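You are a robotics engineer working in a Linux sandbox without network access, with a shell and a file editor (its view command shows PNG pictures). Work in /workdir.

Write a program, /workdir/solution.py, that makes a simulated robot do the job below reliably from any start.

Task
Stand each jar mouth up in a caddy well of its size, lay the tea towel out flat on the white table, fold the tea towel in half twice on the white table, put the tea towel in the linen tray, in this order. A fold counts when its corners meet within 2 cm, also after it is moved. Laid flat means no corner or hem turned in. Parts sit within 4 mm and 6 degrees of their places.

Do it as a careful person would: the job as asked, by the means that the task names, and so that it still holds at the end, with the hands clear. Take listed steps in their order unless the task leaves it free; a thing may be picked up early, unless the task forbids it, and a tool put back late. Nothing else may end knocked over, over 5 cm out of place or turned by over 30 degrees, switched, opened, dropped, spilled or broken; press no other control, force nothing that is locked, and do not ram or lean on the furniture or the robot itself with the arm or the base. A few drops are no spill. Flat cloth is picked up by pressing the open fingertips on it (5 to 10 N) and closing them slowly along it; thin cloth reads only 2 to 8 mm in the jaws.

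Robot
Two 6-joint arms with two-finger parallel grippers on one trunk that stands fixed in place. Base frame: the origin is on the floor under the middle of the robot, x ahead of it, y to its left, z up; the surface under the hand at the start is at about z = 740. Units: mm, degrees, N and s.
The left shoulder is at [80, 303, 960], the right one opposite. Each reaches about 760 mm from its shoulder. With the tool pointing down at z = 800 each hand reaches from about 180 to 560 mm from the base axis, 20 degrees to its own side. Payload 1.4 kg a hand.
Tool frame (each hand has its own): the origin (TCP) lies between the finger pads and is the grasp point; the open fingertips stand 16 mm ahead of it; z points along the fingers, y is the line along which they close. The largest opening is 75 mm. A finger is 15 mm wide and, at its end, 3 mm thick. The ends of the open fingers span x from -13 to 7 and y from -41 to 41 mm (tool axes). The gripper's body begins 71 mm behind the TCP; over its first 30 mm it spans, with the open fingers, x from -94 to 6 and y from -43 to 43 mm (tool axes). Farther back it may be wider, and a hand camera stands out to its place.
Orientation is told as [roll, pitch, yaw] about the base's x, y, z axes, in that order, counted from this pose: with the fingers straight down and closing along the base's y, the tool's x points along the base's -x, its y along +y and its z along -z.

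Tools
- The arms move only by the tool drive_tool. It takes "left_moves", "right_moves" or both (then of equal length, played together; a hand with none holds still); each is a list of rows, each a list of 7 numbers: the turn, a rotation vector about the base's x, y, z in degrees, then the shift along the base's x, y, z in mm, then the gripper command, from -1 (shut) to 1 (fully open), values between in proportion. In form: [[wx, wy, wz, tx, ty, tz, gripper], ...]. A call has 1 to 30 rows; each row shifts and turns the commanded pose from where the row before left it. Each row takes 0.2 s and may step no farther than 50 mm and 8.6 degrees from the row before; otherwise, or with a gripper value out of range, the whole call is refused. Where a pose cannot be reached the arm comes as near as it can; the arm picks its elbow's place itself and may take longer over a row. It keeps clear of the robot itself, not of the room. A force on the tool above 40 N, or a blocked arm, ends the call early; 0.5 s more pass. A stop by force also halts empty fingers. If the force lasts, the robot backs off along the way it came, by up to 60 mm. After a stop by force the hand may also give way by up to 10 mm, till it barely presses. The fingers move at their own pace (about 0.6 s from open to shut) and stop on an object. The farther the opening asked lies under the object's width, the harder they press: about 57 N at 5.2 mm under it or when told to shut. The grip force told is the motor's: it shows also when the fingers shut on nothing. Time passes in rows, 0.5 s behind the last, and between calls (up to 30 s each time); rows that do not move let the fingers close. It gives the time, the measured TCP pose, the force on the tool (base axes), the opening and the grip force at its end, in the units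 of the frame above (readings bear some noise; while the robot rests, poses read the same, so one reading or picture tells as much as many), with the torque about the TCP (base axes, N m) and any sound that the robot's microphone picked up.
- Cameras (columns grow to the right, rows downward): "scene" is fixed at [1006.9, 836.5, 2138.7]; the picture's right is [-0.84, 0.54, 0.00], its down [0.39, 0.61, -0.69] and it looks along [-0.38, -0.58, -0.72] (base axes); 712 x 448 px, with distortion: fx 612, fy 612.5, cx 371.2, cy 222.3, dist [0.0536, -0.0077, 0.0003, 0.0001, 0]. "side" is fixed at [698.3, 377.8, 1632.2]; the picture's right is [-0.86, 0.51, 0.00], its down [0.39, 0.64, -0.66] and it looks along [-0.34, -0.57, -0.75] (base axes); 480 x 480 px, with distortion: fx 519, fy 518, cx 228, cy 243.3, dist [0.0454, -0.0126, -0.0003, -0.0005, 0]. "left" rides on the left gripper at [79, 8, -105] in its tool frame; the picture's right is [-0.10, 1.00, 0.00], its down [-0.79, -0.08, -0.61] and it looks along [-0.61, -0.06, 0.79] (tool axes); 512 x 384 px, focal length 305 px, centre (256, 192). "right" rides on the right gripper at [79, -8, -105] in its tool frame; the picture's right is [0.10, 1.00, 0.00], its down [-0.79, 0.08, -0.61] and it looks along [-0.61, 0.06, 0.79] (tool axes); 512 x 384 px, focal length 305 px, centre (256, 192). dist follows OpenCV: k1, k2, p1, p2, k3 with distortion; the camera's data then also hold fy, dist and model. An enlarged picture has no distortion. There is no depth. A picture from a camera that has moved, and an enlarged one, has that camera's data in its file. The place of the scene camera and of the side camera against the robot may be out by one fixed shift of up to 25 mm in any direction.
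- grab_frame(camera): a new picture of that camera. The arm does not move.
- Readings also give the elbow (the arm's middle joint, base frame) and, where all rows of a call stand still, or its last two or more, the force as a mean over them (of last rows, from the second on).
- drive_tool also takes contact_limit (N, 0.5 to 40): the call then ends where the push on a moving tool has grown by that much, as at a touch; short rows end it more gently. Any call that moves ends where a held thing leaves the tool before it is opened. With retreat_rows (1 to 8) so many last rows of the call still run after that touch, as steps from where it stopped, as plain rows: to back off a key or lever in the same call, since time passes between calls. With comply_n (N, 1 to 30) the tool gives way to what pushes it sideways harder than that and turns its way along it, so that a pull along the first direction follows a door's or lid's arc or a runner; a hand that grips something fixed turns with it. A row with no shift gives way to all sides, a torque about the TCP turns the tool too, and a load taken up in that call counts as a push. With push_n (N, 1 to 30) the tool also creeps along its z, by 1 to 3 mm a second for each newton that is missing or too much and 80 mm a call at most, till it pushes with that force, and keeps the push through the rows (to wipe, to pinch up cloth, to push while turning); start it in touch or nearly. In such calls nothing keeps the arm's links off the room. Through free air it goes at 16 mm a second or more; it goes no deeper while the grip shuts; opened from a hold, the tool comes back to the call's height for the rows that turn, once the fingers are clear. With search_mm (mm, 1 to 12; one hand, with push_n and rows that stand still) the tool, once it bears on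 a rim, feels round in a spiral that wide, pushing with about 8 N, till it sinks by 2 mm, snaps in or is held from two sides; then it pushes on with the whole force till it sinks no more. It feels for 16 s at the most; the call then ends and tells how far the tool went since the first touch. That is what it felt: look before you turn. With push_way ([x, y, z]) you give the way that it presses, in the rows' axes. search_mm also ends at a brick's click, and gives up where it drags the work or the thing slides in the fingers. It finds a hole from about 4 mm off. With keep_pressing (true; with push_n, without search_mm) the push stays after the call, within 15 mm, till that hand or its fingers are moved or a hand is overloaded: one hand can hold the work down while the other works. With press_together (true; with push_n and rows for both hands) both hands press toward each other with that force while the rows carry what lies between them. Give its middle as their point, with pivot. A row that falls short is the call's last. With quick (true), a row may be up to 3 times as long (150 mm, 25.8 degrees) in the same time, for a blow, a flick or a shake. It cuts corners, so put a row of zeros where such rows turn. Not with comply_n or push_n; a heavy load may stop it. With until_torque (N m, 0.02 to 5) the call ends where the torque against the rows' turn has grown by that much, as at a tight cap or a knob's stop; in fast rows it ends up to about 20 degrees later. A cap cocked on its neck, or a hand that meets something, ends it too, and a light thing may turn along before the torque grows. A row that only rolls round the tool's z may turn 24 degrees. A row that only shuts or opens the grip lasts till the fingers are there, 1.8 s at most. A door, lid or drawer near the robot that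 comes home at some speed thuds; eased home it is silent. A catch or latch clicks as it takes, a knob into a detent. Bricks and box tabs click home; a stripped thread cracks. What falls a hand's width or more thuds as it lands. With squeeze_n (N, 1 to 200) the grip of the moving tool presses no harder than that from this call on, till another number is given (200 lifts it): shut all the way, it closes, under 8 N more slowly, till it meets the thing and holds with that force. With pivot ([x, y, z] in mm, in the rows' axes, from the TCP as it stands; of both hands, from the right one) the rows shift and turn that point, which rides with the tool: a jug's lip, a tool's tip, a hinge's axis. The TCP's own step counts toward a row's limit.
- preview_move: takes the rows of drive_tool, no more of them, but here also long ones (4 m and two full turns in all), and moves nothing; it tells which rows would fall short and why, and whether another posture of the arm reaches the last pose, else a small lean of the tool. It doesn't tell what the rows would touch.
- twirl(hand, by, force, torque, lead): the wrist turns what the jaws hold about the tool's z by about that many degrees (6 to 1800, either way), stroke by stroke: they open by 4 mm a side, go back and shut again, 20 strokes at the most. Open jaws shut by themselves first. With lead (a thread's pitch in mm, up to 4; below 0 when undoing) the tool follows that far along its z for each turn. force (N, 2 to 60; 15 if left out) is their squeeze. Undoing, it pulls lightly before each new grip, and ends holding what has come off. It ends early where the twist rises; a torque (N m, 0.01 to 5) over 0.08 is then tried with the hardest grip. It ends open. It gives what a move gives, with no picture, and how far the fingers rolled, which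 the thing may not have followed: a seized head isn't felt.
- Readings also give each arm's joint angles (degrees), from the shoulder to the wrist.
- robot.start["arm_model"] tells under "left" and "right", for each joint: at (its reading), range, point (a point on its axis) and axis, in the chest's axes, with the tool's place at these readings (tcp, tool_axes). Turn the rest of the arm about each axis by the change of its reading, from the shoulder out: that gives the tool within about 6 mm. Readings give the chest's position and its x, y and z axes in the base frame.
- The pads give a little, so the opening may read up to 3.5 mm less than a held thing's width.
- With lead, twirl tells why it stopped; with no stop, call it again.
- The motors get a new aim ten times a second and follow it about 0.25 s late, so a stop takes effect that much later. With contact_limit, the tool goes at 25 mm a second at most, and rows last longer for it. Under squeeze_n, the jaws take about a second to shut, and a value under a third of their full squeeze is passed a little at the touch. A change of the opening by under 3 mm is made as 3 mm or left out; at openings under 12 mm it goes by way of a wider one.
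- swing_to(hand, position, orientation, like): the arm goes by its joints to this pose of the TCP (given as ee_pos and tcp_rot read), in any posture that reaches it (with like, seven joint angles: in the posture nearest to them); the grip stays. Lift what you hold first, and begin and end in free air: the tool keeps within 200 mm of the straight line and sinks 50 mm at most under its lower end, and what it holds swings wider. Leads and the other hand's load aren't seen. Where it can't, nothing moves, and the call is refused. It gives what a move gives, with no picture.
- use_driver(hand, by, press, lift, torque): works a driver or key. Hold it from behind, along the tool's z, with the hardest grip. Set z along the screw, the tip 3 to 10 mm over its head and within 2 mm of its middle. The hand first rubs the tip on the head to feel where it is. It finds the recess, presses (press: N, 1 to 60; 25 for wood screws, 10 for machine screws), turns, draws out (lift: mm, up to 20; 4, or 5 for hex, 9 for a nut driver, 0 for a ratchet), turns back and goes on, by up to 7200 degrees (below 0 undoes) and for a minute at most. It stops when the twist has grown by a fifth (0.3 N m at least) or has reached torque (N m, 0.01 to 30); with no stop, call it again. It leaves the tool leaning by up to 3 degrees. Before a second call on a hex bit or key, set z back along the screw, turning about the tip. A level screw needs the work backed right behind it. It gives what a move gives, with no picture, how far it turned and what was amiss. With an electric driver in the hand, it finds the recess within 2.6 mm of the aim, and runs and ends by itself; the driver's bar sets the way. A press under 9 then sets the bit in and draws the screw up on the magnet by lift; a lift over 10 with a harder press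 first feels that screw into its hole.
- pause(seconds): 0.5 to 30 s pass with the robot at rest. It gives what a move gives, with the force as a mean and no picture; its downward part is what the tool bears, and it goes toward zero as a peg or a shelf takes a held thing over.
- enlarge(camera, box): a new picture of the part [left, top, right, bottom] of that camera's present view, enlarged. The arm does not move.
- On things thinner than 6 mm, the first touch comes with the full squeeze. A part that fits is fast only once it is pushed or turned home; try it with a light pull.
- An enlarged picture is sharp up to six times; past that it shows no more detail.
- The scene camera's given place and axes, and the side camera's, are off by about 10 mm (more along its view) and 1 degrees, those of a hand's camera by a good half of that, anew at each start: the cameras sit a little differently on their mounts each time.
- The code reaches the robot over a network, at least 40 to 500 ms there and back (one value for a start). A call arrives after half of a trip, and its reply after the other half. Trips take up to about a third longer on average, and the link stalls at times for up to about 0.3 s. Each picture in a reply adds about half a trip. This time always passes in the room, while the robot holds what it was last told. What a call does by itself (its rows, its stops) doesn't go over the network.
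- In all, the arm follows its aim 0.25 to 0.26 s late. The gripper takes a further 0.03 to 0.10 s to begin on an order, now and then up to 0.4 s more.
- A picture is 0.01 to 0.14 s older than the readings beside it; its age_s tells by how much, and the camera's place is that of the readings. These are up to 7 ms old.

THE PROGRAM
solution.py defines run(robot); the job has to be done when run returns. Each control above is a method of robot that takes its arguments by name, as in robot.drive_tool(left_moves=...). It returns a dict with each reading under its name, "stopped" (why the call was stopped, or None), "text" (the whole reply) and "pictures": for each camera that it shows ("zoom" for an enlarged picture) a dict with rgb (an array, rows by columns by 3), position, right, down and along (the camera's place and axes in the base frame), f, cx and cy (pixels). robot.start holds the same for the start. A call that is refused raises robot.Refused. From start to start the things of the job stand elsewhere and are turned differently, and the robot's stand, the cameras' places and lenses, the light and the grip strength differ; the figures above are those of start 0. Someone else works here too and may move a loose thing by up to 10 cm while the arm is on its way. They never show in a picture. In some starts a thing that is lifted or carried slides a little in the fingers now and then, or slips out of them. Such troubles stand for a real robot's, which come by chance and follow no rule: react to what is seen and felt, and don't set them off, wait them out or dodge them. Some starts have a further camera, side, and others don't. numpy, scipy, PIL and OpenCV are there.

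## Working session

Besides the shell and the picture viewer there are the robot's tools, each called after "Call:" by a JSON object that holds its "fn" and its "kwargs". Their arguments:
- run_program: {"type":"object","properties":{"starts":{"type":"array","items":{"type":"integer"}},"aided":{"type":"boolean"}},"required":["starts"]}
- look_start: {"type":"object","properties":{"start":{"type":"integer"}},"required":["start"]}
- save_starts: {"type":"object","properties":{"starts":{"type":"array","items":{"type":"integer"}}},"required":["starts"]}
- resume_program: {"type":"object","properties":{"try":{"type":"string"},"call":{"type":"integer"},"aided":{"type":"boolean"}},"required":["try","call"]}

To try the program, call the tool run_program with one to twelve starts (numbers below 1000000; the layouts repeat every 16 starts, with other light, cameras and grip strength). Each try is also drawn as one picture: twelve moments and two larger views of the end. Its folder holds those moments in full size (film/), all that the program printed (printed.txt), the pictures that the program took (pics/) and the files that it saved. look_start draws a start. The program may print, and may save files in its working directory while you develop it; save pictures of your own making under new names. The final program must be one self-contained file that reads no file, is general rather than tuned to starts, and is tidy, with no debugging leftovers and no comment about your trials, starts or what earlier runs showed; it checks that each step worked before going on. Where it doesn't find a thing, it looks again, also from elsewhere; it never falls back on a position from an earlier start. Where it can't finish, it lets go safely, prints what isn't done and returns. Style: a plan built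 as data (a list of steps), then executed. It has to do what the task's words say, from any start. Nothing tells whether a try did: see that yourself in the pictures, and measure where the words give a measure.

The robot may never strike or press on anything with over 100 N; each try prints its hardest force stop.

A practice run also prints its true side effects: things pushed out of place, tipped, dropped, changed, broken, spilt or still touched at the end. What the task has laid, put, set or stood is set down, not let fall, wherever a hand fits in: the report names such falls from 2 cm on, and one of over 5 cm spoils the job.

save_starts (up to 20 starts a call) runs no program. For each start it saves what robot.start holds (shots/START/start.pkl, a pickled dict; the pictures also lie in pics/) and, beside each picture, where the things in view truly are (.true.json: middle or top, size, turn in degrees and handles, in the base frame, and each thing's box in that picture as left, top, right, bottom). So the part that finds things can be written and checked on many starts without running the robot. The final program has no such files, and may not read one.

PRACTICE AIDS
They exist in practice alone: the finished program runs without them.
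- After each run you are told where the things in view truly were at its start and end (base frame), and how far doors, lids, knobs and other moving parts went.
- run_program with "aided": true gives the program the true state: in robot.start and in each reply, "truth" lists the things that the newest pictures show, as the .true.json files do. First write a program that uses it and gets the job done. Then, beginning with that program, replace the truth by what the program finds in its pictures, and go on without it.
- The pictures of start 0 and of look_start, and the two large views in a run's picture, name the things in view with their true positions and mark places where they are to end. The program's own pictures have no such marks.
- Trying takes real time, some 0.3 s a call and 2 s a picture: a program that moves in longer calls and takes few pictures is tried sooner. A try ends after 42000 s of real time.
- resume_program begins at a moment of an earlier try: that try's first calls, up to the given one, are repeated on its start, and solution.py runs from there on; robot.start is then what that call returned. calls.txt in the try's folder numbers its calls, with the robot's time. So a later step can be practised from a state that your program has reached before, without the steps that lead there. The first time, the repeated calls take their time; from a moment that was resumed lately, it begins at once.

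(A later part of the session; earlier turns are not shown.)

```bash
cd /workdir; cat src/70_towel_see.py src/72_towel_haul.py src/74_towel_steps.py src/80_plan.py
```

```text
# -------------------------------------------------------------------------------- seeing the towel

TOWEL_LENGTH, TOWEL_WIDTH, CLOTH_Z = 388.0, 310.0, TABLE_Z + 2
TOWEL_AREA = TOWEL_LENGTH * TOWEL_WIDTH
OUTLINE_STEP = 4.0


def blue_cells(grid, view, shown):
    """Those of the cells shown that are clearly bluer than the white table, with the stripes between them."""
    shade = np.log(grid.map(view, blur(view.rgb, 0.8), CLOTH_Z) + 12)
    tint = shade[..., 2] - shade[..., 0]
    tint -= np.clip(np.percentile(np.append(tint[shown], 0), 25), -0.25, 0.08)
    level = np.clip(0.45 * np.median(np.append(tint[shown & (tint > 0.2)], 1)), 0.14, 0.22)
    blue = cv2.morphologyEx(np.uint8(shown & (tint > level)), cv2.MORPH_OPEN, disc(1))
    return cv2.morphologyEx(blue, cv2.MORPH_CLOSE, disc(7))


def shaded_cells(grid, eye, box, top):
    """The cells of the table that a box covers or hides from an eye."""
    corners = at_height(box.corners, top)
    shadow = eye + (corners - eye) * (eye[2] - TABLE_Z) / max(eye[2] - top, 20)
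    hull = cv2.convexHull(grid.to_cells(np.vstack([corners, shadow])).astype(np.int32))
    return cv2.fillConvexPoly(np.zeros(grid.points.shape[:2], np.uint8), hull, 1) > 0


def thread_directions(colours):
    """The direction of the towel's check in each cell, as a complex number of four times its angle."""
    down, right = np.gradient(blur(np.log(colours[..., 0] + 20), 1.0))
    slope = right + 1j * down
    return slope ** 4 / (abs(slope) ** 3 + 1e-9)


def cloth_and_bare(room, grid, view):
    """The cells in which a view shows the towel, and those in which it shows that the towel is not."""
    shown = grid.shown(view, CLOTH_Z) & ~shaded_cells(grid, view.position, room.caddy, SAFE_HEIGHT)
    blue = blue_cells(grid, view, shown & (room.table.outside(grid.points) < -5))
    return blue, cv2.erode(np.uint8(shown), disc(3)) & (1 - blue)


def side_lengths(corners):
    return norm(np.roll(corners, -1, axis=0) - corners)


def evenly_spaced(ring):
    ring = np.vstack([ring, ring[0]])
    way = np.concatenate([[0], np.cumsum(norm(np.diff(ring, axis=0)))])
    return resample(ring, way, np.arange(0, way[-1] + 1e-6, OUTLINE_STEP))


def with_pale_border(outline, views):
    """The outline of the blue, widened as far as the stripes that cross it go on."""
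    def smooth(values, length):
        return gaussian_filter1d(values, length / OUTLINE_STEP, axis=0, mode="wrap")

    outline, offsets = smooth(outline, 3), np.arange(-5.0, 14)
    normals = left_of(unit(np.roll(outline, 3, axis=0) - np.roll(outline, -3, axis=0)))
    points = at_height(outline[:, None] + offsets[:, None] * normals[:, None], CLOTH_Z)
    echo = np.zeros(points.shape[:2])
    for view in views:
        red = sample(np.where(view.unhidden(), np.log(view.rgb[..., 0] + np.float32(20)), np.nan), view.project(points))
        stripes = red - smooth(red, 10)
        echo += np.where(np.isfinite(stripes).all(axis=1, keepdims=True), stripes * stripes[:, :1], 0)
    echo = smooth(echo, 14)
    border = np.minimum.accumulate(echo > 0.3 * echo[:, :1], axis=1).sum(axis=1) + offsets[0] - 1
    return evenly_spaced(outline + median_filter(np.maximum(border, 0), 21, mode="wrap")[:, None] * normals)


@dataclass
class Hem:
    """A straight stretch of the outline; `flaw` tells by how much it is unlike a whole side of the towel."""
    start: np.ndarray
    end: np.ndarray
    alignment: float
    flaw: float


class Towel:
    """The towel's outline on the table, anticlockwise: where some view shows it and none shows bare table."""

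    def __init__(self, room, views):
        self.room, self.views, self.grid = room, views, Grid(room.table.middle, 560, 2)
        grid = self.grid
        cloth, bare = np.max([cloth_and_bare(room, grid, view) for view in views], axis=0)
        blue = cv2.morphologyEx(cv2.morphologyEx(cloth & (1 - bare), cv2.MORPH_OPEN, disc(1)), cv2.MORPH_CLOSE, disc(7))
        contours, _ = cv2.findContours(blue, cv2.RETR_EXTERNAL, cv2.CHAIN_APPROX_NONE)
        contour = max(contours, key=cv2.contourArea, default=np.zeros((1, 1, 2), np.int32))[::-1, 0]
        self.share_seen = cv2.dilate(bare, disc(5))[contour[:, 1], contour[:, 0]].mean()
        self.outline = with_pale_border(evenly_spaced(at_height(grid.to_room(contour), TABLE_Z)), views)
        self.area = cv2.contourArea(np.float32(self.outline[:, :2]))
        self.mask = cv2.fillPoly(0 * blue, [np.rint(grid.to_cells(self.outline)).astype(np.int32)], 1)
        self.points = at_height(grid.points[self.mask > 0], TABLE_Z)
        self.middle, self.footprint = self.points.mean(axis=0), grid.points[::7, ::7][self.mask[::7, ::7] > 0]

    def depth(self, points):
        """How far points lie inside the outline."""
        inside = cv2.distanceTransform(self.mask, cv2.DIST_L2, 5)
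        return self.grid.cell * sample(inside, self.grid.to_cells(points), 0)

    def has_moved(self, view):
        """Whether a view shows bare table where the towel was, or, if that lay flat, cloth beside it."""
        cloth, bare = cloth_and_bare(self.room, self.grid, view)
        beside = 1 - cv2.dilate(self.mask, disc(14 if self.raggedness < 15 else 60))
        return (bare & cv2.erode(self.mask, disc(11)) | cloth & beside & cv2.dilate(self.mask, disc(40))).sum() > 200

    @property
    def size(self):
        """The width and the length."""
        return np.sort(side_lengths(self.corners).reshape(2, 2).mean(axis=0))

    @property
    def raggedness(self):
        """How far the outline strays from the four-sided figure that fits it."""
        sides = np.linspace(self.corners, np.roll(self.corners, -1, axis=0), 80).reshape(-1, 1, 3)
        distances = norm(sides - self.outline)
        return max(distances.min(axis=0).max(), distances.min(axis=1).max())

    def tips(self):
        """The points of the outline that stand out most, the farthest first."""
        tips = []
        for point in self.outline[np.argsort(-norm(self.outline - self.middle))]:
            if all(norm(point - tip) > 110 for tip in tips):
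                tips.append(point)
        return tips

    def hems(self):
        """The straight stretches of the outline, with how well each runs along the check."""
        count, spans = len(self.outline), np.arange(int(1.4 * TOWEL_LENGTH / OUTLINE_STEP))
        ahead = self.outline[(np.arange(count)[:, None] + spans) % count] - self.outline[:, None]
        bulge = np.tril(abs(left_of(unit(ahead)) @ np.swapaxes(ahead, 1, 2))).max(axis=2)
        merit = (norm(ahead) - 3 * bulge) * (bulge < 3 + 0.04 * norm(ahead))
        threads, hems = self.grid.merge(self.views, CLOTH_Z, thread_directions)[self.mask > 0], []
        while merit.max() > 110:
            first, span = np.unravel_index(merit.argmax(), merit.shape)
            start, along, length = self.outline[first], unit(ahead[first, span]), norm(ahead[first, span])
            offset = (np.arange(count)[:, None] - first) % count
            merit[(offset < span - 3) | (offset + spans > count + 3)] = 0
            x, y = (self.points - start) @ along, (self.points - start) @ left_of(along)
            band = threads[(x > 0) & (x < length) & (y > bulge[first, span] + 5) & (y < 70)]
            alignment = (band.sum() * np.exp(-4j * bearing(along))).real / (abs(band).sum() + 1e-9)
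            overhang = np.ptp(np.append(x[y < 60], [0, length])) - length
            shortfall = min(abs(length + 8 - side) for side in (TOWEL_WIDTH, TOWEL_LENGTH))
            hems.append(Hem(start, start + length * along, alignment, overhang + shortfall))
        return hems

    @cached_property
    def corners(self):
        """The corners, anticlockwise, of the four-sided figure that fits the outline."""
        corners = at_height(cv2.boxPoints(cv2.minAreaRect(np.float32(self.outline[:, :2]))), TABLE_Z)
        for _ in range(3):
            normals = left_of(unit(np.roll(corners, -1, axis=0) - corners))
            nearest = abs(self.outline @ normals.T - (corners * normals).sum(axis=1)).argmin(axis=1)
            if np.bincount(nearest, minlength=4).min() < 5:
                break
            lines = np.array([cv2.fitLine(np.float32(self.outline[nearest == side, :2]), cv2.DIST_HUBER, 0, 0.01, 0.01)
                              for side in range(4)])[..., 0]
            lines = np.cross(at_height(lines[:, 2:], 1.0), at_height(lines, 0.0))
            crossings = np.cross(np.roll(lines, 1, axis=0), lines)
            if abs(crossings[:, 2]).min() < 0.7:
                break
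            corners = at_height(crossings / crossings[:, 2:], TABLE_Z)
        return corners


def see_towel(station, near=None):
    """Looks for the towel around some points, and all over the table if it is not wholly there."""
    room, views = station.room, []
    for attempt in range(4):
        points = table_points(room.table, 45)
        if near is not None:
            points = points[norm(points[:, None, :2] - near[:, :2]).min(axis=1) < 70]
        views += station.overlook(station.arms, points)
        if attempt == 1:
            station.park(showing=points)
        if attempt < 2:
            views += station.watch(surroundings(points, 40))
        towel = Towel(room, views)
        near = towel.footprint if towel.area > 0.1 * TOWEL_AREA else None
        if near is not None and towel.share_seen > 0.98 - 0.15 * attempt:
            room.towel = near
            return towel
    raise Trouble("the tea towel is not in sight")


# ------------------------------------------------------------------------------- hauling the towel

HOVER, NEAR, PINCH_FORCE = 70.0, 20.0, 4.0
HAND_ANGLES = [np.array([0, 180]) * DEG, np.arange(-75, 76, 15) * DEG,
               np.arange(-70, 91, 10) * DEG, np.arange(-60, 61, 15) * DEG]
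SUBSTEPS, TOP = 6, 4


@dataclass
class Pinch:
    """How the fingers take up cloth.

    They come down this far open, with their middle `lead` outward of the point at which they meet.
    `strictness` tells how much the direction in which they close matters, `within` how much the
    place does. They let go with their tips at the height `drop`. With `scoop`, the hand is canted
    by that angle, the outer finger low.
    """
    opening: float
    lead: float
    strictness: float
    within: float
    drop: float
    scoop: float = 0.0


# With one finger beside the cloth a pinch takes all layers; with both on it, the top one alone.
CORNER_PINCH, TIP_PINCH, EDGE_PINCH = Pinch(50, 25, 3, 6, 28), Pinch(54, 27, 0.5, 10, 28), Pinch(50, 25, 6, 3, 20)
PEELING_PINCH, CREASE_PINCH = Pinch(42, 0, 3, 4, 25), Pinch(46, 0, 6, 2.5, 13)


@dataclass
class Pull:
    """What one hand does with the towel.

    The fingers meet at the first point of the track, let go at its last point and then move on by
    `sweep`. `outward` is the heading of the line of the fingers that is wanted at each point.
    """
    arm: Arm
    track: np.ndarray
    outward: np.ndarray
    sweep: np.ndarray


def canted_attitude(yaw, lean, cant):
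    return turn_about(2, yaw) @ turn_about(0, cant) @ attitude(0, lean)


def cheapest_sequence(costs, axes, weight):
    """The cheapest way through one grid of costs after the other; steps cost their square.

    It never moves along the first axis. Returns the cost and the values of the axes on the way.
    """
    totals = [costs[0]]
    for cost in costs[1:]:
        total = totals[-1]
        for index, axis in enumerate(axes[1:], 1):
            steps = weight * (axis[:, None] - axis) ** 2
            total = np.moveaxis((np.moveaxis(total, index, -1)[..., None] + steps).min(axis=-2), -1, index)
        totals.append(total + cost)
    grid = np.stack(np.meshgrid(*axes, indexing="ij"), axis=-1).reshape(-1, len(axes))
    way = [grid[totals[-1].argmin()]]
    for total in totals[-2::-1]:
        steps = np.where(grid[:, 0] == way[0][0], weight * norm(grid - way[0]) ** 2, np.inf)
        way.insert(0, grid[(total.ravel() + steps).argmin()])
    return totals[-1].min(), np.array(way)


class Haul:
    """One or two hands pinch the towel, take it along their tracks and let go of it."""

    def __init__(self, station, pulls, kind, stretching=False):
        self.kind = kind
        self.station, self.rig, self.room, self.stretching = station, station.rig, station.room, stretching
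        self.pulls, self.paths, costs = pulls, {}, {}
        for pull in pulls * len(pulls):
            costs[pull.arm], self.paths[pull.arm] = self.steer(pull)
            self.cost = sum(costs.values())
            if self.cost > 1e3 or len(self.paths) == len(pulls) and self.mutual_gap > 20:
                return
        self.cost += 1e3 * (self.mutual_gap < 8)

    @property
    def mutual_gap(self):
        if len(self.paths) < 2:
            return np.inf
        (arm, path), (other, other_path) = self.paths.items()
        return gap_between(arm, path, other, other_path, (self.kind.opening,) * 2).min()

    def steer(self, pull):
        """The cost and the joint path of the best attitudes of a hand along its track."""
        arm, other = pull.arm, self.rig.other(pull.arm)
        spot, beyond = pull.track[0] + self.kind.lead * heading(pull.outward[0]), pull.track[-1] + pull.sweep
        tips = np.vstack([spot + HOVER * UP, spot, pull.track[1:], beyond, beyond + HOVER * UP])
        yaws = np.pad(pull.outward, (1, 2), mode="edge") + np.pi / 2
        flip, twist, lean, cant = np.meshgrid(*HAND_ANGLES, indexing="ij")
        costs = []
        for index, (tip, yaw) in enumerate(zip(tips, yaws)):
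            joints = arm.reach_tip(tip, canted_attitude(yaw + flip + twist, lean, cant))
            margin = 6 + 2 * arm.slack(joints) / DEG
            usable = (margin > 6) & ((index != 1) | (abs(cant - self.kind.scoop * np.cos(flip)) < DEG))
            for opening in np.linspace(self.kind.opening, 0, 4 if index == 1 else 1):
                margin[usable] = np.minimum(margin[usable], self.room.clearance(arm, joints[usable], opening) - 4)
            usable &= margin > 0
            if not usable.any():
                return np.inf, None
            if other in self.paths:
                gaps = gap_between(arm, joints[usable], other, self.paths[other][index * SUBSTEPS], (self.kind.opening,) * 2)
                margin[usable] = np.minimum(margin[usable], np.maximum(gaps - 14, (gaps - 14) / 6))
            at_rest = index in (1, len(tips) - 3)
            posture = (self.kind.strictness * twist ** 2 + cant ** 2 + 0.3 * lean ** 2) * (3 if at_rest else 0.3)
            costs.append(np.where(usable, 3 * np.exp(-np.maximum(margin, -20) / 7) + posture, 1e4))
        cost, angles = cheapest_sequence(costs, HAND_ANGLES, 2.0)
        angles[:, 0] += yaws
        stations = np.arange(len(tips)) * SUBSTEPS
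        tips, angles = (resample(values, stations, np.arange(stations[-1] + 1)) for values in (tips, angles))
        path = arm.reach_tip(tips, canted_attitude(angles[:, :2].sum(axis=1), angles[:, 2], angles[:, 3]))
        is_sound = (arm.slack(path).min() > -2.5 * DEG and abs(np.diff(path, axis=0)).max() < 20 * DEG
< truncated lines 301-382 >
...path in self.paths.items()}, within=6, tries=1)

    def release(self):
        self.rig.set_jaws(dict.fromkeys(self.paths, self.kind.opening))
        self.rig.follow({arm: path[-2 * SUBSTEPS:] for arm, path in self.paths.items()}, speed=0.4)

    def run(self, towel):
        self.approach(towel)
        self.pinch()
        self.carry()
        self.release()


def best_haul(station, options, enough=3):
    """The best of the first few options that the arms can carry out; each is a cost and what makes a haul."""
    found = []
    for cost, *making in sorted(options, key=lambda option: option[0]):
        haul = Haul(station, *making)
        if haul.cost < 1e3:
            found.append((cost + haul.cost, haul))
        if len(found) == enough:
            break
    return min(found, key=lambda option: option[0], default=(0, None))[1]


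# -------------------------------------------------------------- spreading, folding and putting away

GRIP_ALONG, GRIP_INWARD, DRAG = 31.0, 13.0, 45.0


def reach_cost(room, arm, points):
    """Roughly how awkward it is for a hand to work at some points."""
    radius = norm((points - arm.base)[..., :2])
    free = [room.free_space(at_height(points, z)) - needed for z, needed in ((TABLE_Z + 50, 25), (TRUNK_BOTTOM, 35))]
    return 3 * np.exp(-np.min([*free, (660 - radius) / 4, (radius - 190) / 2], axis=0).clip(min=-200) / 15)


def best_places(station, outline, reaches, next_grips, facing, count=5):
    """Poses (cost, middle, axes) for a shape on the table: clear of all else, and handy for the arms.

    The outline, the points that each arm has to reach and two points, if any, that the hands are to
    take afterwards are given in the shape's own axes, which now have the heading `facing`.
    """
    room, axes = station.room, turn_about(2, np.arange(0, 360, 10) * DEG)
    middles = table_points(room.table, 20)
    middles = middles[room.open_table(middles) > 70]

    def placed(points):
        return middles[:, None, None] + at_height(points, 0.0) @ np.swapaxes(axes, 1, 2)

    costs = 3 * np.exp((12 - room.open_table(placed(outline)).min(axis=-1)) / 15)
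    costs += 1.5 * wrap(bearing(axes[..., 0]) - facing) ** 2
    costs += sum(reach_cost(room, arm, placed(points)).sum(axis=-1) for arm, points in reaches.items())
    if next_grips:
        left, right = (reach_cost(room, arm, placed(next_grips)) for arm in station.arms)
        costs += (left + right[..., ::-1]).min(axis=-1)
    for _ in range(count if len(middles) else 0):
        spot, turn = np.unravel_index(costs.argmin(), costs.shape)
        yield costs[spot, turn], middles[spot], axes[turn]
        costs[np.outer(norm(middles - middles[spot]) < 50, axes[:, :, 0] @ axes[turn, :, 0] > 0.9)] = np.inf


def laying_track(start, end, way, hang, drop, hurdle=0.0):
    """Lifts cloth that hangs this far clear of the table, halts there, then trails it down along `way`."""
    top = end - (hang + DRAG) * way + (hang + 20 + hurdle) * UP
    rise = np.array([[0.02, 0.12], [0.22, 0.45], [0.58, 0.8], [1, 1], [1, 1]])
    descent = np.array([[hang, hang - 22], [0.68 * hang, 0.63 * hang + 0.2 * drop],
                        [0.36 * hang, 0.32 * hang + 0.5 * drop], [22, drop + 14], [0, drop]])
    return np.vstack([start, start + (top - start) * rise[:, [0, 0, 1]], end + descent @ [-way, UP]])


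def round_shoulder(arm, track):
    """The track with its rise bent round an arm's shoulder, and the angle by which the arm swivels."""
    ends, track = at_height(track[[0, TOP]] - arm.base, 0.0), track.copy()
    swivels, radii = (np.interp([0.28, 0.62], (0, 1), values) for values in (bearing(ends), norm(ends)))
    track[2:TOP] = at_height(arm.base + heading(swivels) * np.maximum(radii, 390)[:, None], track[2:TOP, 2] + 30)
    return track, np.diff(bearing(ends))[0]


def laying_pulls(arms, grips, outwards, along, track, way, span=None):
    """The pulls that take a held line along a track and turn it across `way`, and a cost for crossed arms."""
    track, swivel = round_shoulder(arms[0], track) if len(arms) == 1 else (track, 0.0)
    places, turn = (grips - grips.mean(axis=0)) @ along, swivel + wrap(bearing(left_of(way)) - bearing(along) - swivel)
    parted = places * span / np.ptp(places) if span else places
    turns, is_past_top = np.interp(np.arange(len(track)), [1, TOP], [0, turn]), np.arange(len(track)) > TOP
    line = heading(bearing(along) + turns)
    pulls = [Pull(arm, track + line * np.where(is_past_top, late, early)[:, None], bearing(outward) + turns,
                  12 * way + 6 * np.sign(late) * line[-1] + 10 * UP)
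             for arm, outward, early, late in zip(arms, outwards, places, parted)]
    return pulls, np.exp(5 * (line @ unit(arms[0].base - arms[-1].base)).max())


def lays(station, grips, outwards, along, size, kind, span=None):
    """Ways to pinch the towel at some points, lift it and lay it on the table with the held line leading.

    The cloth comes to lie left of that line, which runs `along`, and is expected to have this size,
    along the line and across it. With a `span`, two hands pull it taut and part by that much at most.
    """
    half, hang, options = np.array(size[::-1]) / 2, size[1] - GRIP_INWARD, []
    outline = rectangle_outline(half + [DRAG / 2, 0], 0, 40, None, 0).points - [DRAG / 2, 0, 0]
    next_grips = [(x, 0) for x in (half[0] - 15, 15 - half[0]) if size[0] > size[1] or len(grips) == 1]
    for arms in itertools.permutations(station.arms, len(grips)):
        reaches = {arm: [(x, side * (span or np.ptp(grips @ along))) for x in (half[0], -half[0], 20 - half[0] - DRAG)]
                   for arm, side in zip(arms, (-0.5, 0.5))}
        picking = sum(reach_cost(station.room, arm, grip) for arm, grip in zip(arms, grips))
        for placing, middle, axes in best_places(station, outline, reaches, next_grips, bearing(along) - np.pi / 2):
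            way = axes[:, 0]
            track = laying_track(grips.mean(axis=0), middle + (hang - half[0]) * way, way, hang, kind.drop)
            pulls, crossing = laying_pulls(arms, grips, outwards, along, track, way, span)
            options.append((picking + placing + crossing, pulls, kind, bool(span)))
    return options


def corner_grip(towel, end, along, inward):
    """Where to pinch the corner from which a hem runs `along`."""
    x, y = np.array([along, inward]) @ (towel.points - end).T
    across = y[(abs(x - GRIP_ALONG) < 8) & (y > -25)].min(initial=25) + GRIP_INWARD
    return end + across * inward + along * (x[(abs(y - across) < 6) & (x > -25)].min(initial=25) + GRIP_ALONG)


def hem_spreads(station, towel, start, end, kind):
    along = unit(end - start)
    grips = np.array([corner_grip(towel, point, way * along, left_of(along)) for point, way in ((start, 1), (end, -1))])
    size = (TOWEL_LENGTH, TOWEL_WIDTH) if norm(end - start) > TOWEL_WIDTH + 15 else (TOWEL_WIDTH, TOWEL_LENGTH)
    return lays(station, grips, (-along, along), unit(grips[1] - grips[0]), size, kind, size[0] - 2 * GRIP_ALONG + 25)


def tip_spreads(station, towel, tips, kind):
    """Ways to stretch the towel between two of its tips or, by one tip, to bring it within reach of both hands."""
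    outwards = np.array([unit(tip - towel.points[norm(towel.points - tip) < 70].mean(axis=0)) for tip in tips])
    grips = tips - (GRIP_ALONG + 5) * outwards
    if len(tips) == 1:
        return lays(station, grips, outwards, left_of(outwards[0]), (TOWEL_WIDTH / 2, TOWEL_LENGTH), kind)
    return [option for order in ([0, 1], [1, 0]) for option in lays(
        station, grips[order], outwards[order], unit(grips[order[1]] - grips[order[0]]),
        (TOWEL_LENGTH + 50, TOWEL_WIDTH), kind, TOWEL_LENGTH + 45)]


def spreads(station, towel, held, peeling):
    """Lists of ways to open the towel, the most promising first; none takes it just where it was last held."""
    def is_new(*points):
        return any(norm(held - point).min(initial=1e3) > 75 for point in points)

    for hem in sorted(towel.hems(), key=lambda hem: hem.flaw):
        if hem.alignment > 0.28 and 220 < norm(hem.end - hem.start) < 1.05 * TOWEL_LENGTH and is_new(hem.start, hem.end):
            yield hem_spreads(station, towel, hem.start, hem.end, PEELING_PINCH if peeling else CORNER_PINCH)
    pairs = sorted(itertools.combinations(towel.tips(), 2), key=lambda pair: -norm(pair[0] - pair[1]))
    for tips in [pair for pair in pairs if is_new(*pair)][:3] + [[tip] for tip in towel.tips()]:
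        yield tip_spreads(station, towel, np.array(tips), PEELING_PINCH if peeling else TIP_PINCH)


def folds(station, towel, is_single):
    """Ways to halve the towel's length: lifted along its middle line, it hangs and lies down folded."""
    options, (width, length) = [], towel.size
    for side in np.argsort(side_lengths(towel.corners))[:2]:
        first, second, third, fourth = np.roll(towel.corners, -side, axis=0)
        ends = np.array([first + fourth, second + third]) / 2
        along = unit(ends[1] - ends[0])
        inset, outwards, kind = ((GRIP_INWARD + 3, [left_of(along)] * 2, CREASE_PINCH) if is_single else
                                 (GRIP_ALONG, [-along, along], EDGE_PINCH))
        options += lays(station, ends + np.outer([inset, -inset], along), outwards, along, (width, length / 2), kind)
    return options


def stowings(station, towel, closed_side):
    """Ways to lay the folded towel in the tray with one hand, by the middle of the crease on one side."""
    room, options = station.room, []
    middles = (towel.corners + np.roll(towel.corners, -1, axis=0)) / 2
    edge = middles[(unit(middles - towel.middle) @ closed_side).argmax()]
    outward, half = unit(edge - middles.mean(axis=0)), norm(edge - middles.mean(axis=0))
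    grip = edge - GRIP_ALONG * outward + (room.tray.outside(edge) < 0) * (TRAY_FLOOR - TABLE_Z) * UP
    for arm, quarter in itertools.product(station.arms, range(4)):
        way = heading(room.tray.place[2] + quarter * np.pi / 2)
        end = at_height(room.tray.middle, TRAY_FLOOR) + (half - GRIP_ALONG) * way
        track = laying_track(grip, end, way, 2 * half - GRIP_ALONG, EDGE_PINCH.drop, TRAY_TOP - TABLE_Z)
        pulls, _ = laying_pulls([arm], grip[None], [outward], left_of(outward), track, way)
        options.append((reach_cost(room, arm, track[[0, TOP, -1]]).sum() + 4 * (quarter % 2 == 0), pulls, EDGE_PINCH))
    return options


@dataclass
class Shape:
    """The least and the greatest width and length of an oblong, and how ragged it may be."""
    least: tuple
    most: tuple
    raggedness: float

    def fits(self, towel):
        return (towel.size > self.least).all() and (towel.size < self.most).all() and towel.raggedness < self.raggedness


FLAT = Shape((295, 372), (325, 402), 13)
HALVED = Shape((170, 290), (205, 325), 18)
QUARTERED = Shape((125, 165), (170, 210), 22)


class TowelWork:
    """The steps with the towel. After each haul it is looked at anew."""

    def __init__(self, station):
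        self.station, self.towel = station, None
        self.held, self.leading_side = np.zeros((0, 3)), None

    def haul(self, choices):
        """Carries out the best haul from the first list of ways that has a feasible one."""
        station = self.station
        haul = next(filter(None, (best_haul(station, options) for options in choices)), None)
        if not haul:
            raise Trouble("the tea towel is out of reach")
        try:
            haul.run(self.towel)
            self.held = at_height([pull.track[-1] for pull in haul.pulls], TABLE_Z)
            self.leading_side = unit(at_height(sum(pull.sweep for pull in haul.pulls), 0.0))
            near = np.vstack([np.linspace(pull.track[TOP:], haul.pulls[0].track[TOP:], 6) for pull in haul.pulls])
            near = surroundings(near, 45)
        except Trouble:
            station.let_go()
            self.held, near = np.zeros((0, 3)), None
        self.towel = see_towel(station, near)

    def spread(self):
        self.towel = self.towel or see_towel(self.station, self.station.room.towel)
        best_area = self.towel.area if len(self.held) else 0.0
        for _ in range(10):
            if FLAT.fits(self.towel):
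                return
            peeling = self.towel.area < min(1.05 * best_area, 0.7 * TOWEL_AREA)
            best_area = 0.0 if peeling else self.towel.area
            self.haul(spreads(self.station, self.towel, self.held, peeling))
        if not FLAT.fits(self.towel):
            raise Trouble("the tea towel does not come to lie flat")

    def fold(self, before, after):
        for _ in range(4):
            if before.fits(self.towel):
                self.haul([folds(self.station, self.towel, before is FLAT)])
        if not after.fits(self.towel):
            raise Trouble("the corners of the fold do not meet")

    def stow(self):
        station, room = self.station, self.station.room
        for _ in range(4):
            locate_tray(station, station.overlook(station.arms, room.tray.middle + square_steps(240, 60)))
            self.haul([stowings(station, self.towel, self.leading_side)])
            locate_tray(station, self.towel.views)
            if not QUARTERED.fits(self.towel):
                raise Trouble("the folds have come apart")
            if room.tray.outside(self.towel.outline).max() < 0:
                return
        raise Trouble("the tea towel does not lie within the tray")


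# ---------------------------------------------------------------------------------------- the plan

@dataclass
class Step:
    """A part of the job. If it fails and has tries left, the work goes on `back` steps before it."""
    aim: str
    action: Callable
    tries: int = 1
    back: int = 0


def make_plan(station):
    towel = TowelWork(station)
    return [
        Step("find the things on the table", partial(survey, station), tries=3),
        Step("stand the jars in the caddy", partial(stand_jars, station)),
        Step("lay the tea towel out flat", towel.spread, tries=2),
        Step("fold the tea towel in half", partial(towel.fold, FLAT, HALVED), tries=4, back=1),
        Step("fold the tea towel in half again", partial(towel.fold, HALVED, QUARTERED), tries=3, back=2),
        Step("put the tea towel in the linen tray", towel.stow, tries=3, back=3),
        Step("take the hands clear", station.park, tries=2),
    ]


def run(robot):
    station = Station(robot)
    plan, done = make_plan(station), 0
    while done < len(plan):
        step = plan[done]
        try:
            step.action()
            done += 1
        except (Trouble, ValueError, IndexError, cv2.error) as trouble:
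            step.tries -= 1
            with suppress(Trouble):
                station.let_go()
                station.park()
            if not step.tries:
                print(f"Not done: {'; '.join(step.aim for step in plan[done:-1] or plan[-1:])} ({trouble}).")
                return
            done -= step.back
```

```bash
cd /workdir; sed -n 115,205p src/72_towel_haul.py; cat dev/kit.py dev/x_r.py
```

```text
        tips, angles = (resample(values, stations, np.arange(stations[-1] + 1)) for values in (tips, angles))
        path = arm.reach_tip(tips, canted_attitude(angles[:, :2].sum(axis=1), angles[:, 2], angles[:, 3]))
        is_sound = (arm.slack(path).min() > -2.5 * DEG and abs(np.diff(path, axis=0)).max() < 20 * DEG
                    and self.room.clearance(arm, path, self.kind.opening).min() > 2)
        return cost + 1e3 * (not is_sound), path

    def shifted(self, arm, index, shift):
        """An arm's posture at a point or part of its path, with the hand shifted."""
        return arm.shift_tip(self.paths[arm][index], shift)

    def approach(self, towel):
        station = self.station
        station.park(*[arm for arm in station.arms if arm not in self.paths] or [self.pulls[1].arm])
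        for arm, path in self.paths.items():
            arm.opening = self.kind.opening
            station.travel(arm, path[0], rest=2)
        if any(map(towel.has_moved, station.watch(surroundings(towel.outline, 60)))):
            raise Trouble("the tea towel has been moved")

    def press(self, arms, force):
        """Presses open fingertips on their spots; those that come down beside them try again."""
        shifts = {arm: np.zeros(3) for arm in arms}
        for attempt in range(4):
            self.rig.follow({arm: straight(arm, arm.joints, self.shifted(arm, SUBSTEPS, shift + NEAR * UP))
                             for arm, shift in shifts.items()}, speed=0.4, rest=0)
            self.rig.follow({arm: [self.shifted(arm, SUBSTEPS, shift - 3 * UP)] for arm, shift in shifts.items()},
                            speed=0.15, press=force, rest=2)
            misses = {arm: at_height(arm.tip - arm.tip_at(self.paths[arm][SUBSTEPS]), 0.0) for arm in shifts}
            shifts = {arm: shifts[arm] - 0.8 * miss for arm, miss in misses.items() if norm(miss) > self.kind.within + attempt}
            if not shifts:
                return

    def pinch(self):
        """Closes the fingers along the cloth, again and harder where they catch none."""
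        rig, arms = self.rig, list(self.paths)
        for attempt in range(4):
            self.press(arms, PINCH_FORCE + 1.5 * attempt)
            aims = {}
            for pull in self.pulls:
                arm, line = pull.arm, at_height(pull.arm.pose[1][:, 1], 0.0)
                inward = -self.kind.lead * line * (line @ heading(pull.outward[0]))
                aims[arm] = arm.aim + np.outer([0.3, 0.55, 0.8, 1, 1, 1], arm.shift_tip(arm.joints, inward) - arm.joints)
            if rig.send({arm: aims[arm] for arm in arms}, self.kind.opening * np.array([1, 0.8, 0.6, 0.4, 0, 0])):
                rig.set_jaws(dict.fromkeys(arms, 0.0))
            arms = [arm for arm in arms if arm.width < 1.4]
            if not arms:
                return
            rig.follow({arm: [self.shifted(arm, SUBSTEPS, NEAR * UP)] for arm in arms}, speed=0.3)
            rig.set_jaws(dict.fromkeys(arms, self.kind.opening))
        raise Trouble("the fingers do not catch the towel")

    def advance(self, first, last, speed=0.6):
        """Follows a part of the paths; cloth that slips from one hand in the air is still laid down by the other."""
        parts = {arm: path[first:last + 1] for arm, path in self.paths.items()}
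        try:
            self.rig.follow(parts, speed, rest=2)
        except Slip:
            reached = first + sum(norm(part - arm.joints) for arm, part in parts.items()).argmin()
            if reached < 2.5 * SUBSTEPS:
                raise
            self.advance(reached, last, speed)

    def span(self, index):
        return norm(np.subtract(*(arm.tip_at(path[index]) for arm, path in self.paths.items())))

    def stretch(self, first, last):
        """Parts the hands along their paths till the cloth holds them back, and keeps them that far apart."""
        one, two = self.paths
        steps = int(np.clip(np.ceil((self.span(last) - self.span(first)) / 35), 1, last - first))
        for index in np.linspace(first, last, steps + 1)[1:].round().astype(int):
            self.advance(index, index, speed=0.3)
            if self.span(index) - norm(one.tip - two.tip) > 22:
                break
        inward = unit(two.tip - one.tip) * max(self.span(last) - norm(one.tip - two.tip), 0) / 2
        for arm, shift in ((one, inward), (two, -inward)):
            self.paths[arm][last:] = self.shifted(arm, slice(last, None), shift)

    def carry(self):
        first, top, last = SUBSTEPS + 2, (TOP + 1) * SUBSTEPS, -2 * SUBSTEPS - 1
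        if self.stretching:
            self.advance(first, top)
            first = top + SUBSTEPS
            self.stretch(top, first)
        self.advance(first, last)
        self.rig.settle({arm: path[last] for arm, path in self.paths.items()}, within=6, tries=1)

    def release(self):
        self.rig.set_jaws(dict.fromkeys(self.paths, self.kind.opening))
        self.rig.follow({arm: path[-2 * SUBSTEPS:] for arm, path in self.paths.items()}, speed=0.4)

    def run(self, towel):
FILM=[]
def film(st,around,cams,label='',name='film1.png',cols=5):
    for c in cams:
        v=st.look(st.cameras[c[:-1]]) if c.endswith('!') else st.look(st.cameras[c],around)
        im=np.zeros((234,312,3),np.uint8)
        if v:
            x=v.rgb[0:255,86:426] if c.endswith('!') else v.rgb; k=min(312/x.shape[1],234/x.shape[0]); x=cv2.resize(x,None,fx=k,fy=k,interpolation=cv2.INTER_AREA)[:234,:312]; im[:x.shape[0],:x.shape[1]]=x[...,::-1]
        cv2.putText(im,f'{label} {c}',(3,14),0,.5,(0,0,220),1); FILM.append(im)
    r=FILM+[0*FILM[0]]*(-len(FILM)%cols); cv2.imwrite(name,np.vstack([np.hstack(r[i:i+cols]) for i in range(0,len(r),cols)]))
def tell(st,label,*a):
    c=towel_truth(st,SPY); d=norm(c[:,None]-c); say(label,*a,(c-[0,0,740]).round().astype(int).tolist(),[int(d[i,j]) for i,j in ((0,1),(3,2),(0,3),(1,2),(0,2),(1,3))],SPY.known['tea towel'].get('lies_open'),SPY.known['tea towel'].get('top_z'),[(a.width,a.grip_force) for a in st.arms]); return c
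def close(h,force,ramp=(1,.8,.6,.4,0,0),arms=None):
    arms=arms or list(h.paths); h.press(arms,force); aims={}; say('pressed',[(a.tip.round(),a.force.round()) for a in arms])
    for p in h.pulls:
        a=p.arm; line=at_height(a.pose[1][:,1],0.0); inward=-h.kind.lead*line*(line@heading(p.outward[0]))
        aims[a]=a.aim+np.outer(np.minimum(1,.3+1.2*(1-np.array(ramp))),a.shift_tip(a.joints,inward)-a.joints)
    h.rig.send({a:aims[a] for a in arms},h.kind.opening*np.array(ramp))
def probe(st,arm,spot,outward,kind,force,label,ramp=(1,.8,.6,.4,0,0),lift=40):
    track=spot+np.outer([0,lift/2,lift,10],UP); h=Haul(st,[Pull(arm,track,np.full(4,outward),10*UP)],kind); say(label,'cost',round(h.cost,1))
    arm.opening=kind.opening; st.travel(arm,h.paths[arm][0],rest=2); other=st.rig.other(arm).name; around=surroundings(spot,70,40)
    close(h,force,ramp); tell(st,'closed',arm.tip.round()); film(st,around,[arm.name+'!',other],label+' shut')
    try: h.rig.follow({arm:h.paths[arm][SUBSTEPS+2:3*SUBSTEPS+1]},.3,rest=2)
    except Slip: say('SLIP')
    tell(st,'lifted',arm.tip.round()); film(st,around,[arm.name+'!',other,'scene'],label+' up')
    return h
SLOW=np.append(np.linspace(1,.33,8),[0,0])
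def do(st,h,force,label,ramp=SLOW,cam='scene'):
    say(label,'cost',round(h.cost,1),round(min(h.mutual_gap,999))); me=h.pulls[0].arm.name+'!'
    st.park(*[a for a in st.arms if a not in h.paths] or [h.pulls[1].arm])
    for a,p in h.paths.items(): a.opening=h.kind.opening; st.travel(a,p[0],rest=2)
    mid=lambda k:np.mean([p.track[k] for p in h.pulls],0)
    close(h,force,ramp); tell(st,'closed',[(p.arm.tip-p.track[0]).round() for p in h.pulls]); film(st,surroundings(mid(0),130),[cam],label+' shut')
    top=(TOP+1)*SUBSTEPS; h.advance(SUBSTEPS+2,top); tell(st,'top'); film(st,surroundings(at_height(mid(TOP),TABLE_Z),100,170),[cam],'top')
    h.advance(top,-2*SUBSTEPS-1); h.rig.settle({a:p[-2*SUBSTEPS-1] for a,p in h.paths.items()},within=6,tries=1); tell(st,'laid'); end=surroundings(at_height(mid(-3),TABLE_Z),125); film(st,end,[cam],'laid')
    h.release(); c=tell(st,'released'); film(st,end,[me,cam],'free'); return c
def long_track(start,end,way,height,run,drop):
    top=end-run*way+height*UP; rise=np.array([[0.02,0.12],[0.22,0.45],[0.58,0.8],[1,1],[1,1]])
    d=np.array([[.75*run,.8*height],[.5*run,.57*height],[.28*run,.35*height],[25,drop+14],[0,drop]])
    return np.vstack([start,start+(top-start)*rise[:,[0,0,1]],end+d@[-way,UP]])
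def to_tray(st,R,crease,way,force=8,high=48,inset=30):
    kind=Pinch(54,27,6,4,16); spot=crease-inset*way
    w=heading(st.room.tray.place[2]+np.pi/2); w*=np.sign(w@way); end=at_height(st.room.tray.middle,TRAY_FLOOR)+(80-inset)*w
    pre=at_height(end,TABLE_Z)-100*w; k=np.array([0,.05,.15,.4,.7,1])[:,None]
    track=np.vstack([spot+k*(pre-spot)+np.outer([0,12,30,high,high,high],UP),end+np.array([[60,high-8],[25,30],[0,kind.drop]])@[-w,UP]])
    h=Haul(st,[Pull(R,track,np.interp(np.arange(len(track)),[1,5],[0,wrap(bearing(w)-bearing(way))])+bearing(way),5*w+10*UP)],kind); do(st,h,force,'tray')
def experiment(robot):
    st=restore(robot,'/workdir/runs/019_start4/t342.pk'); L,R=st.arms; c=at_height(tell(st,'start'),TABLE_Z)
    a,b=(c[0]+c[1])/2,(c[2]+c[3])/2; along=unit(b-a); inward=-left_of(along); way=-along
    spot=(a+b)/2+97*inward; kind=Pinch(56,0,6,4,15); track=long_track(spot,spot+170*way,way,195,310,kind.drop)
    hands=[(R,0)] if VARIANT==0 else [(R,-73),(L,75)]
    h=Haul(st,[Pull(A,track+x*inward,np.full(len(track),bearing(way)),30*way+12*UP) for A,x in hands],kind)
    if VARIANT and h.cost>12:
        g=Haul(st,[Pull(A,track+x*inward,np.full(len(track),bearing(way)),30*way+12*UP) for A,x in [(L,-73),(R,75)]],kind); say(h.cost,g.cost); h=min(h,g,key=lambda h:h.cost)
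    assert h.cost<1e3
    do(st,h,12,'fold2'); save(st,'quarter')
    to_tray(st,R,spot+(170+22)*way,way)
VARIANT=1
```

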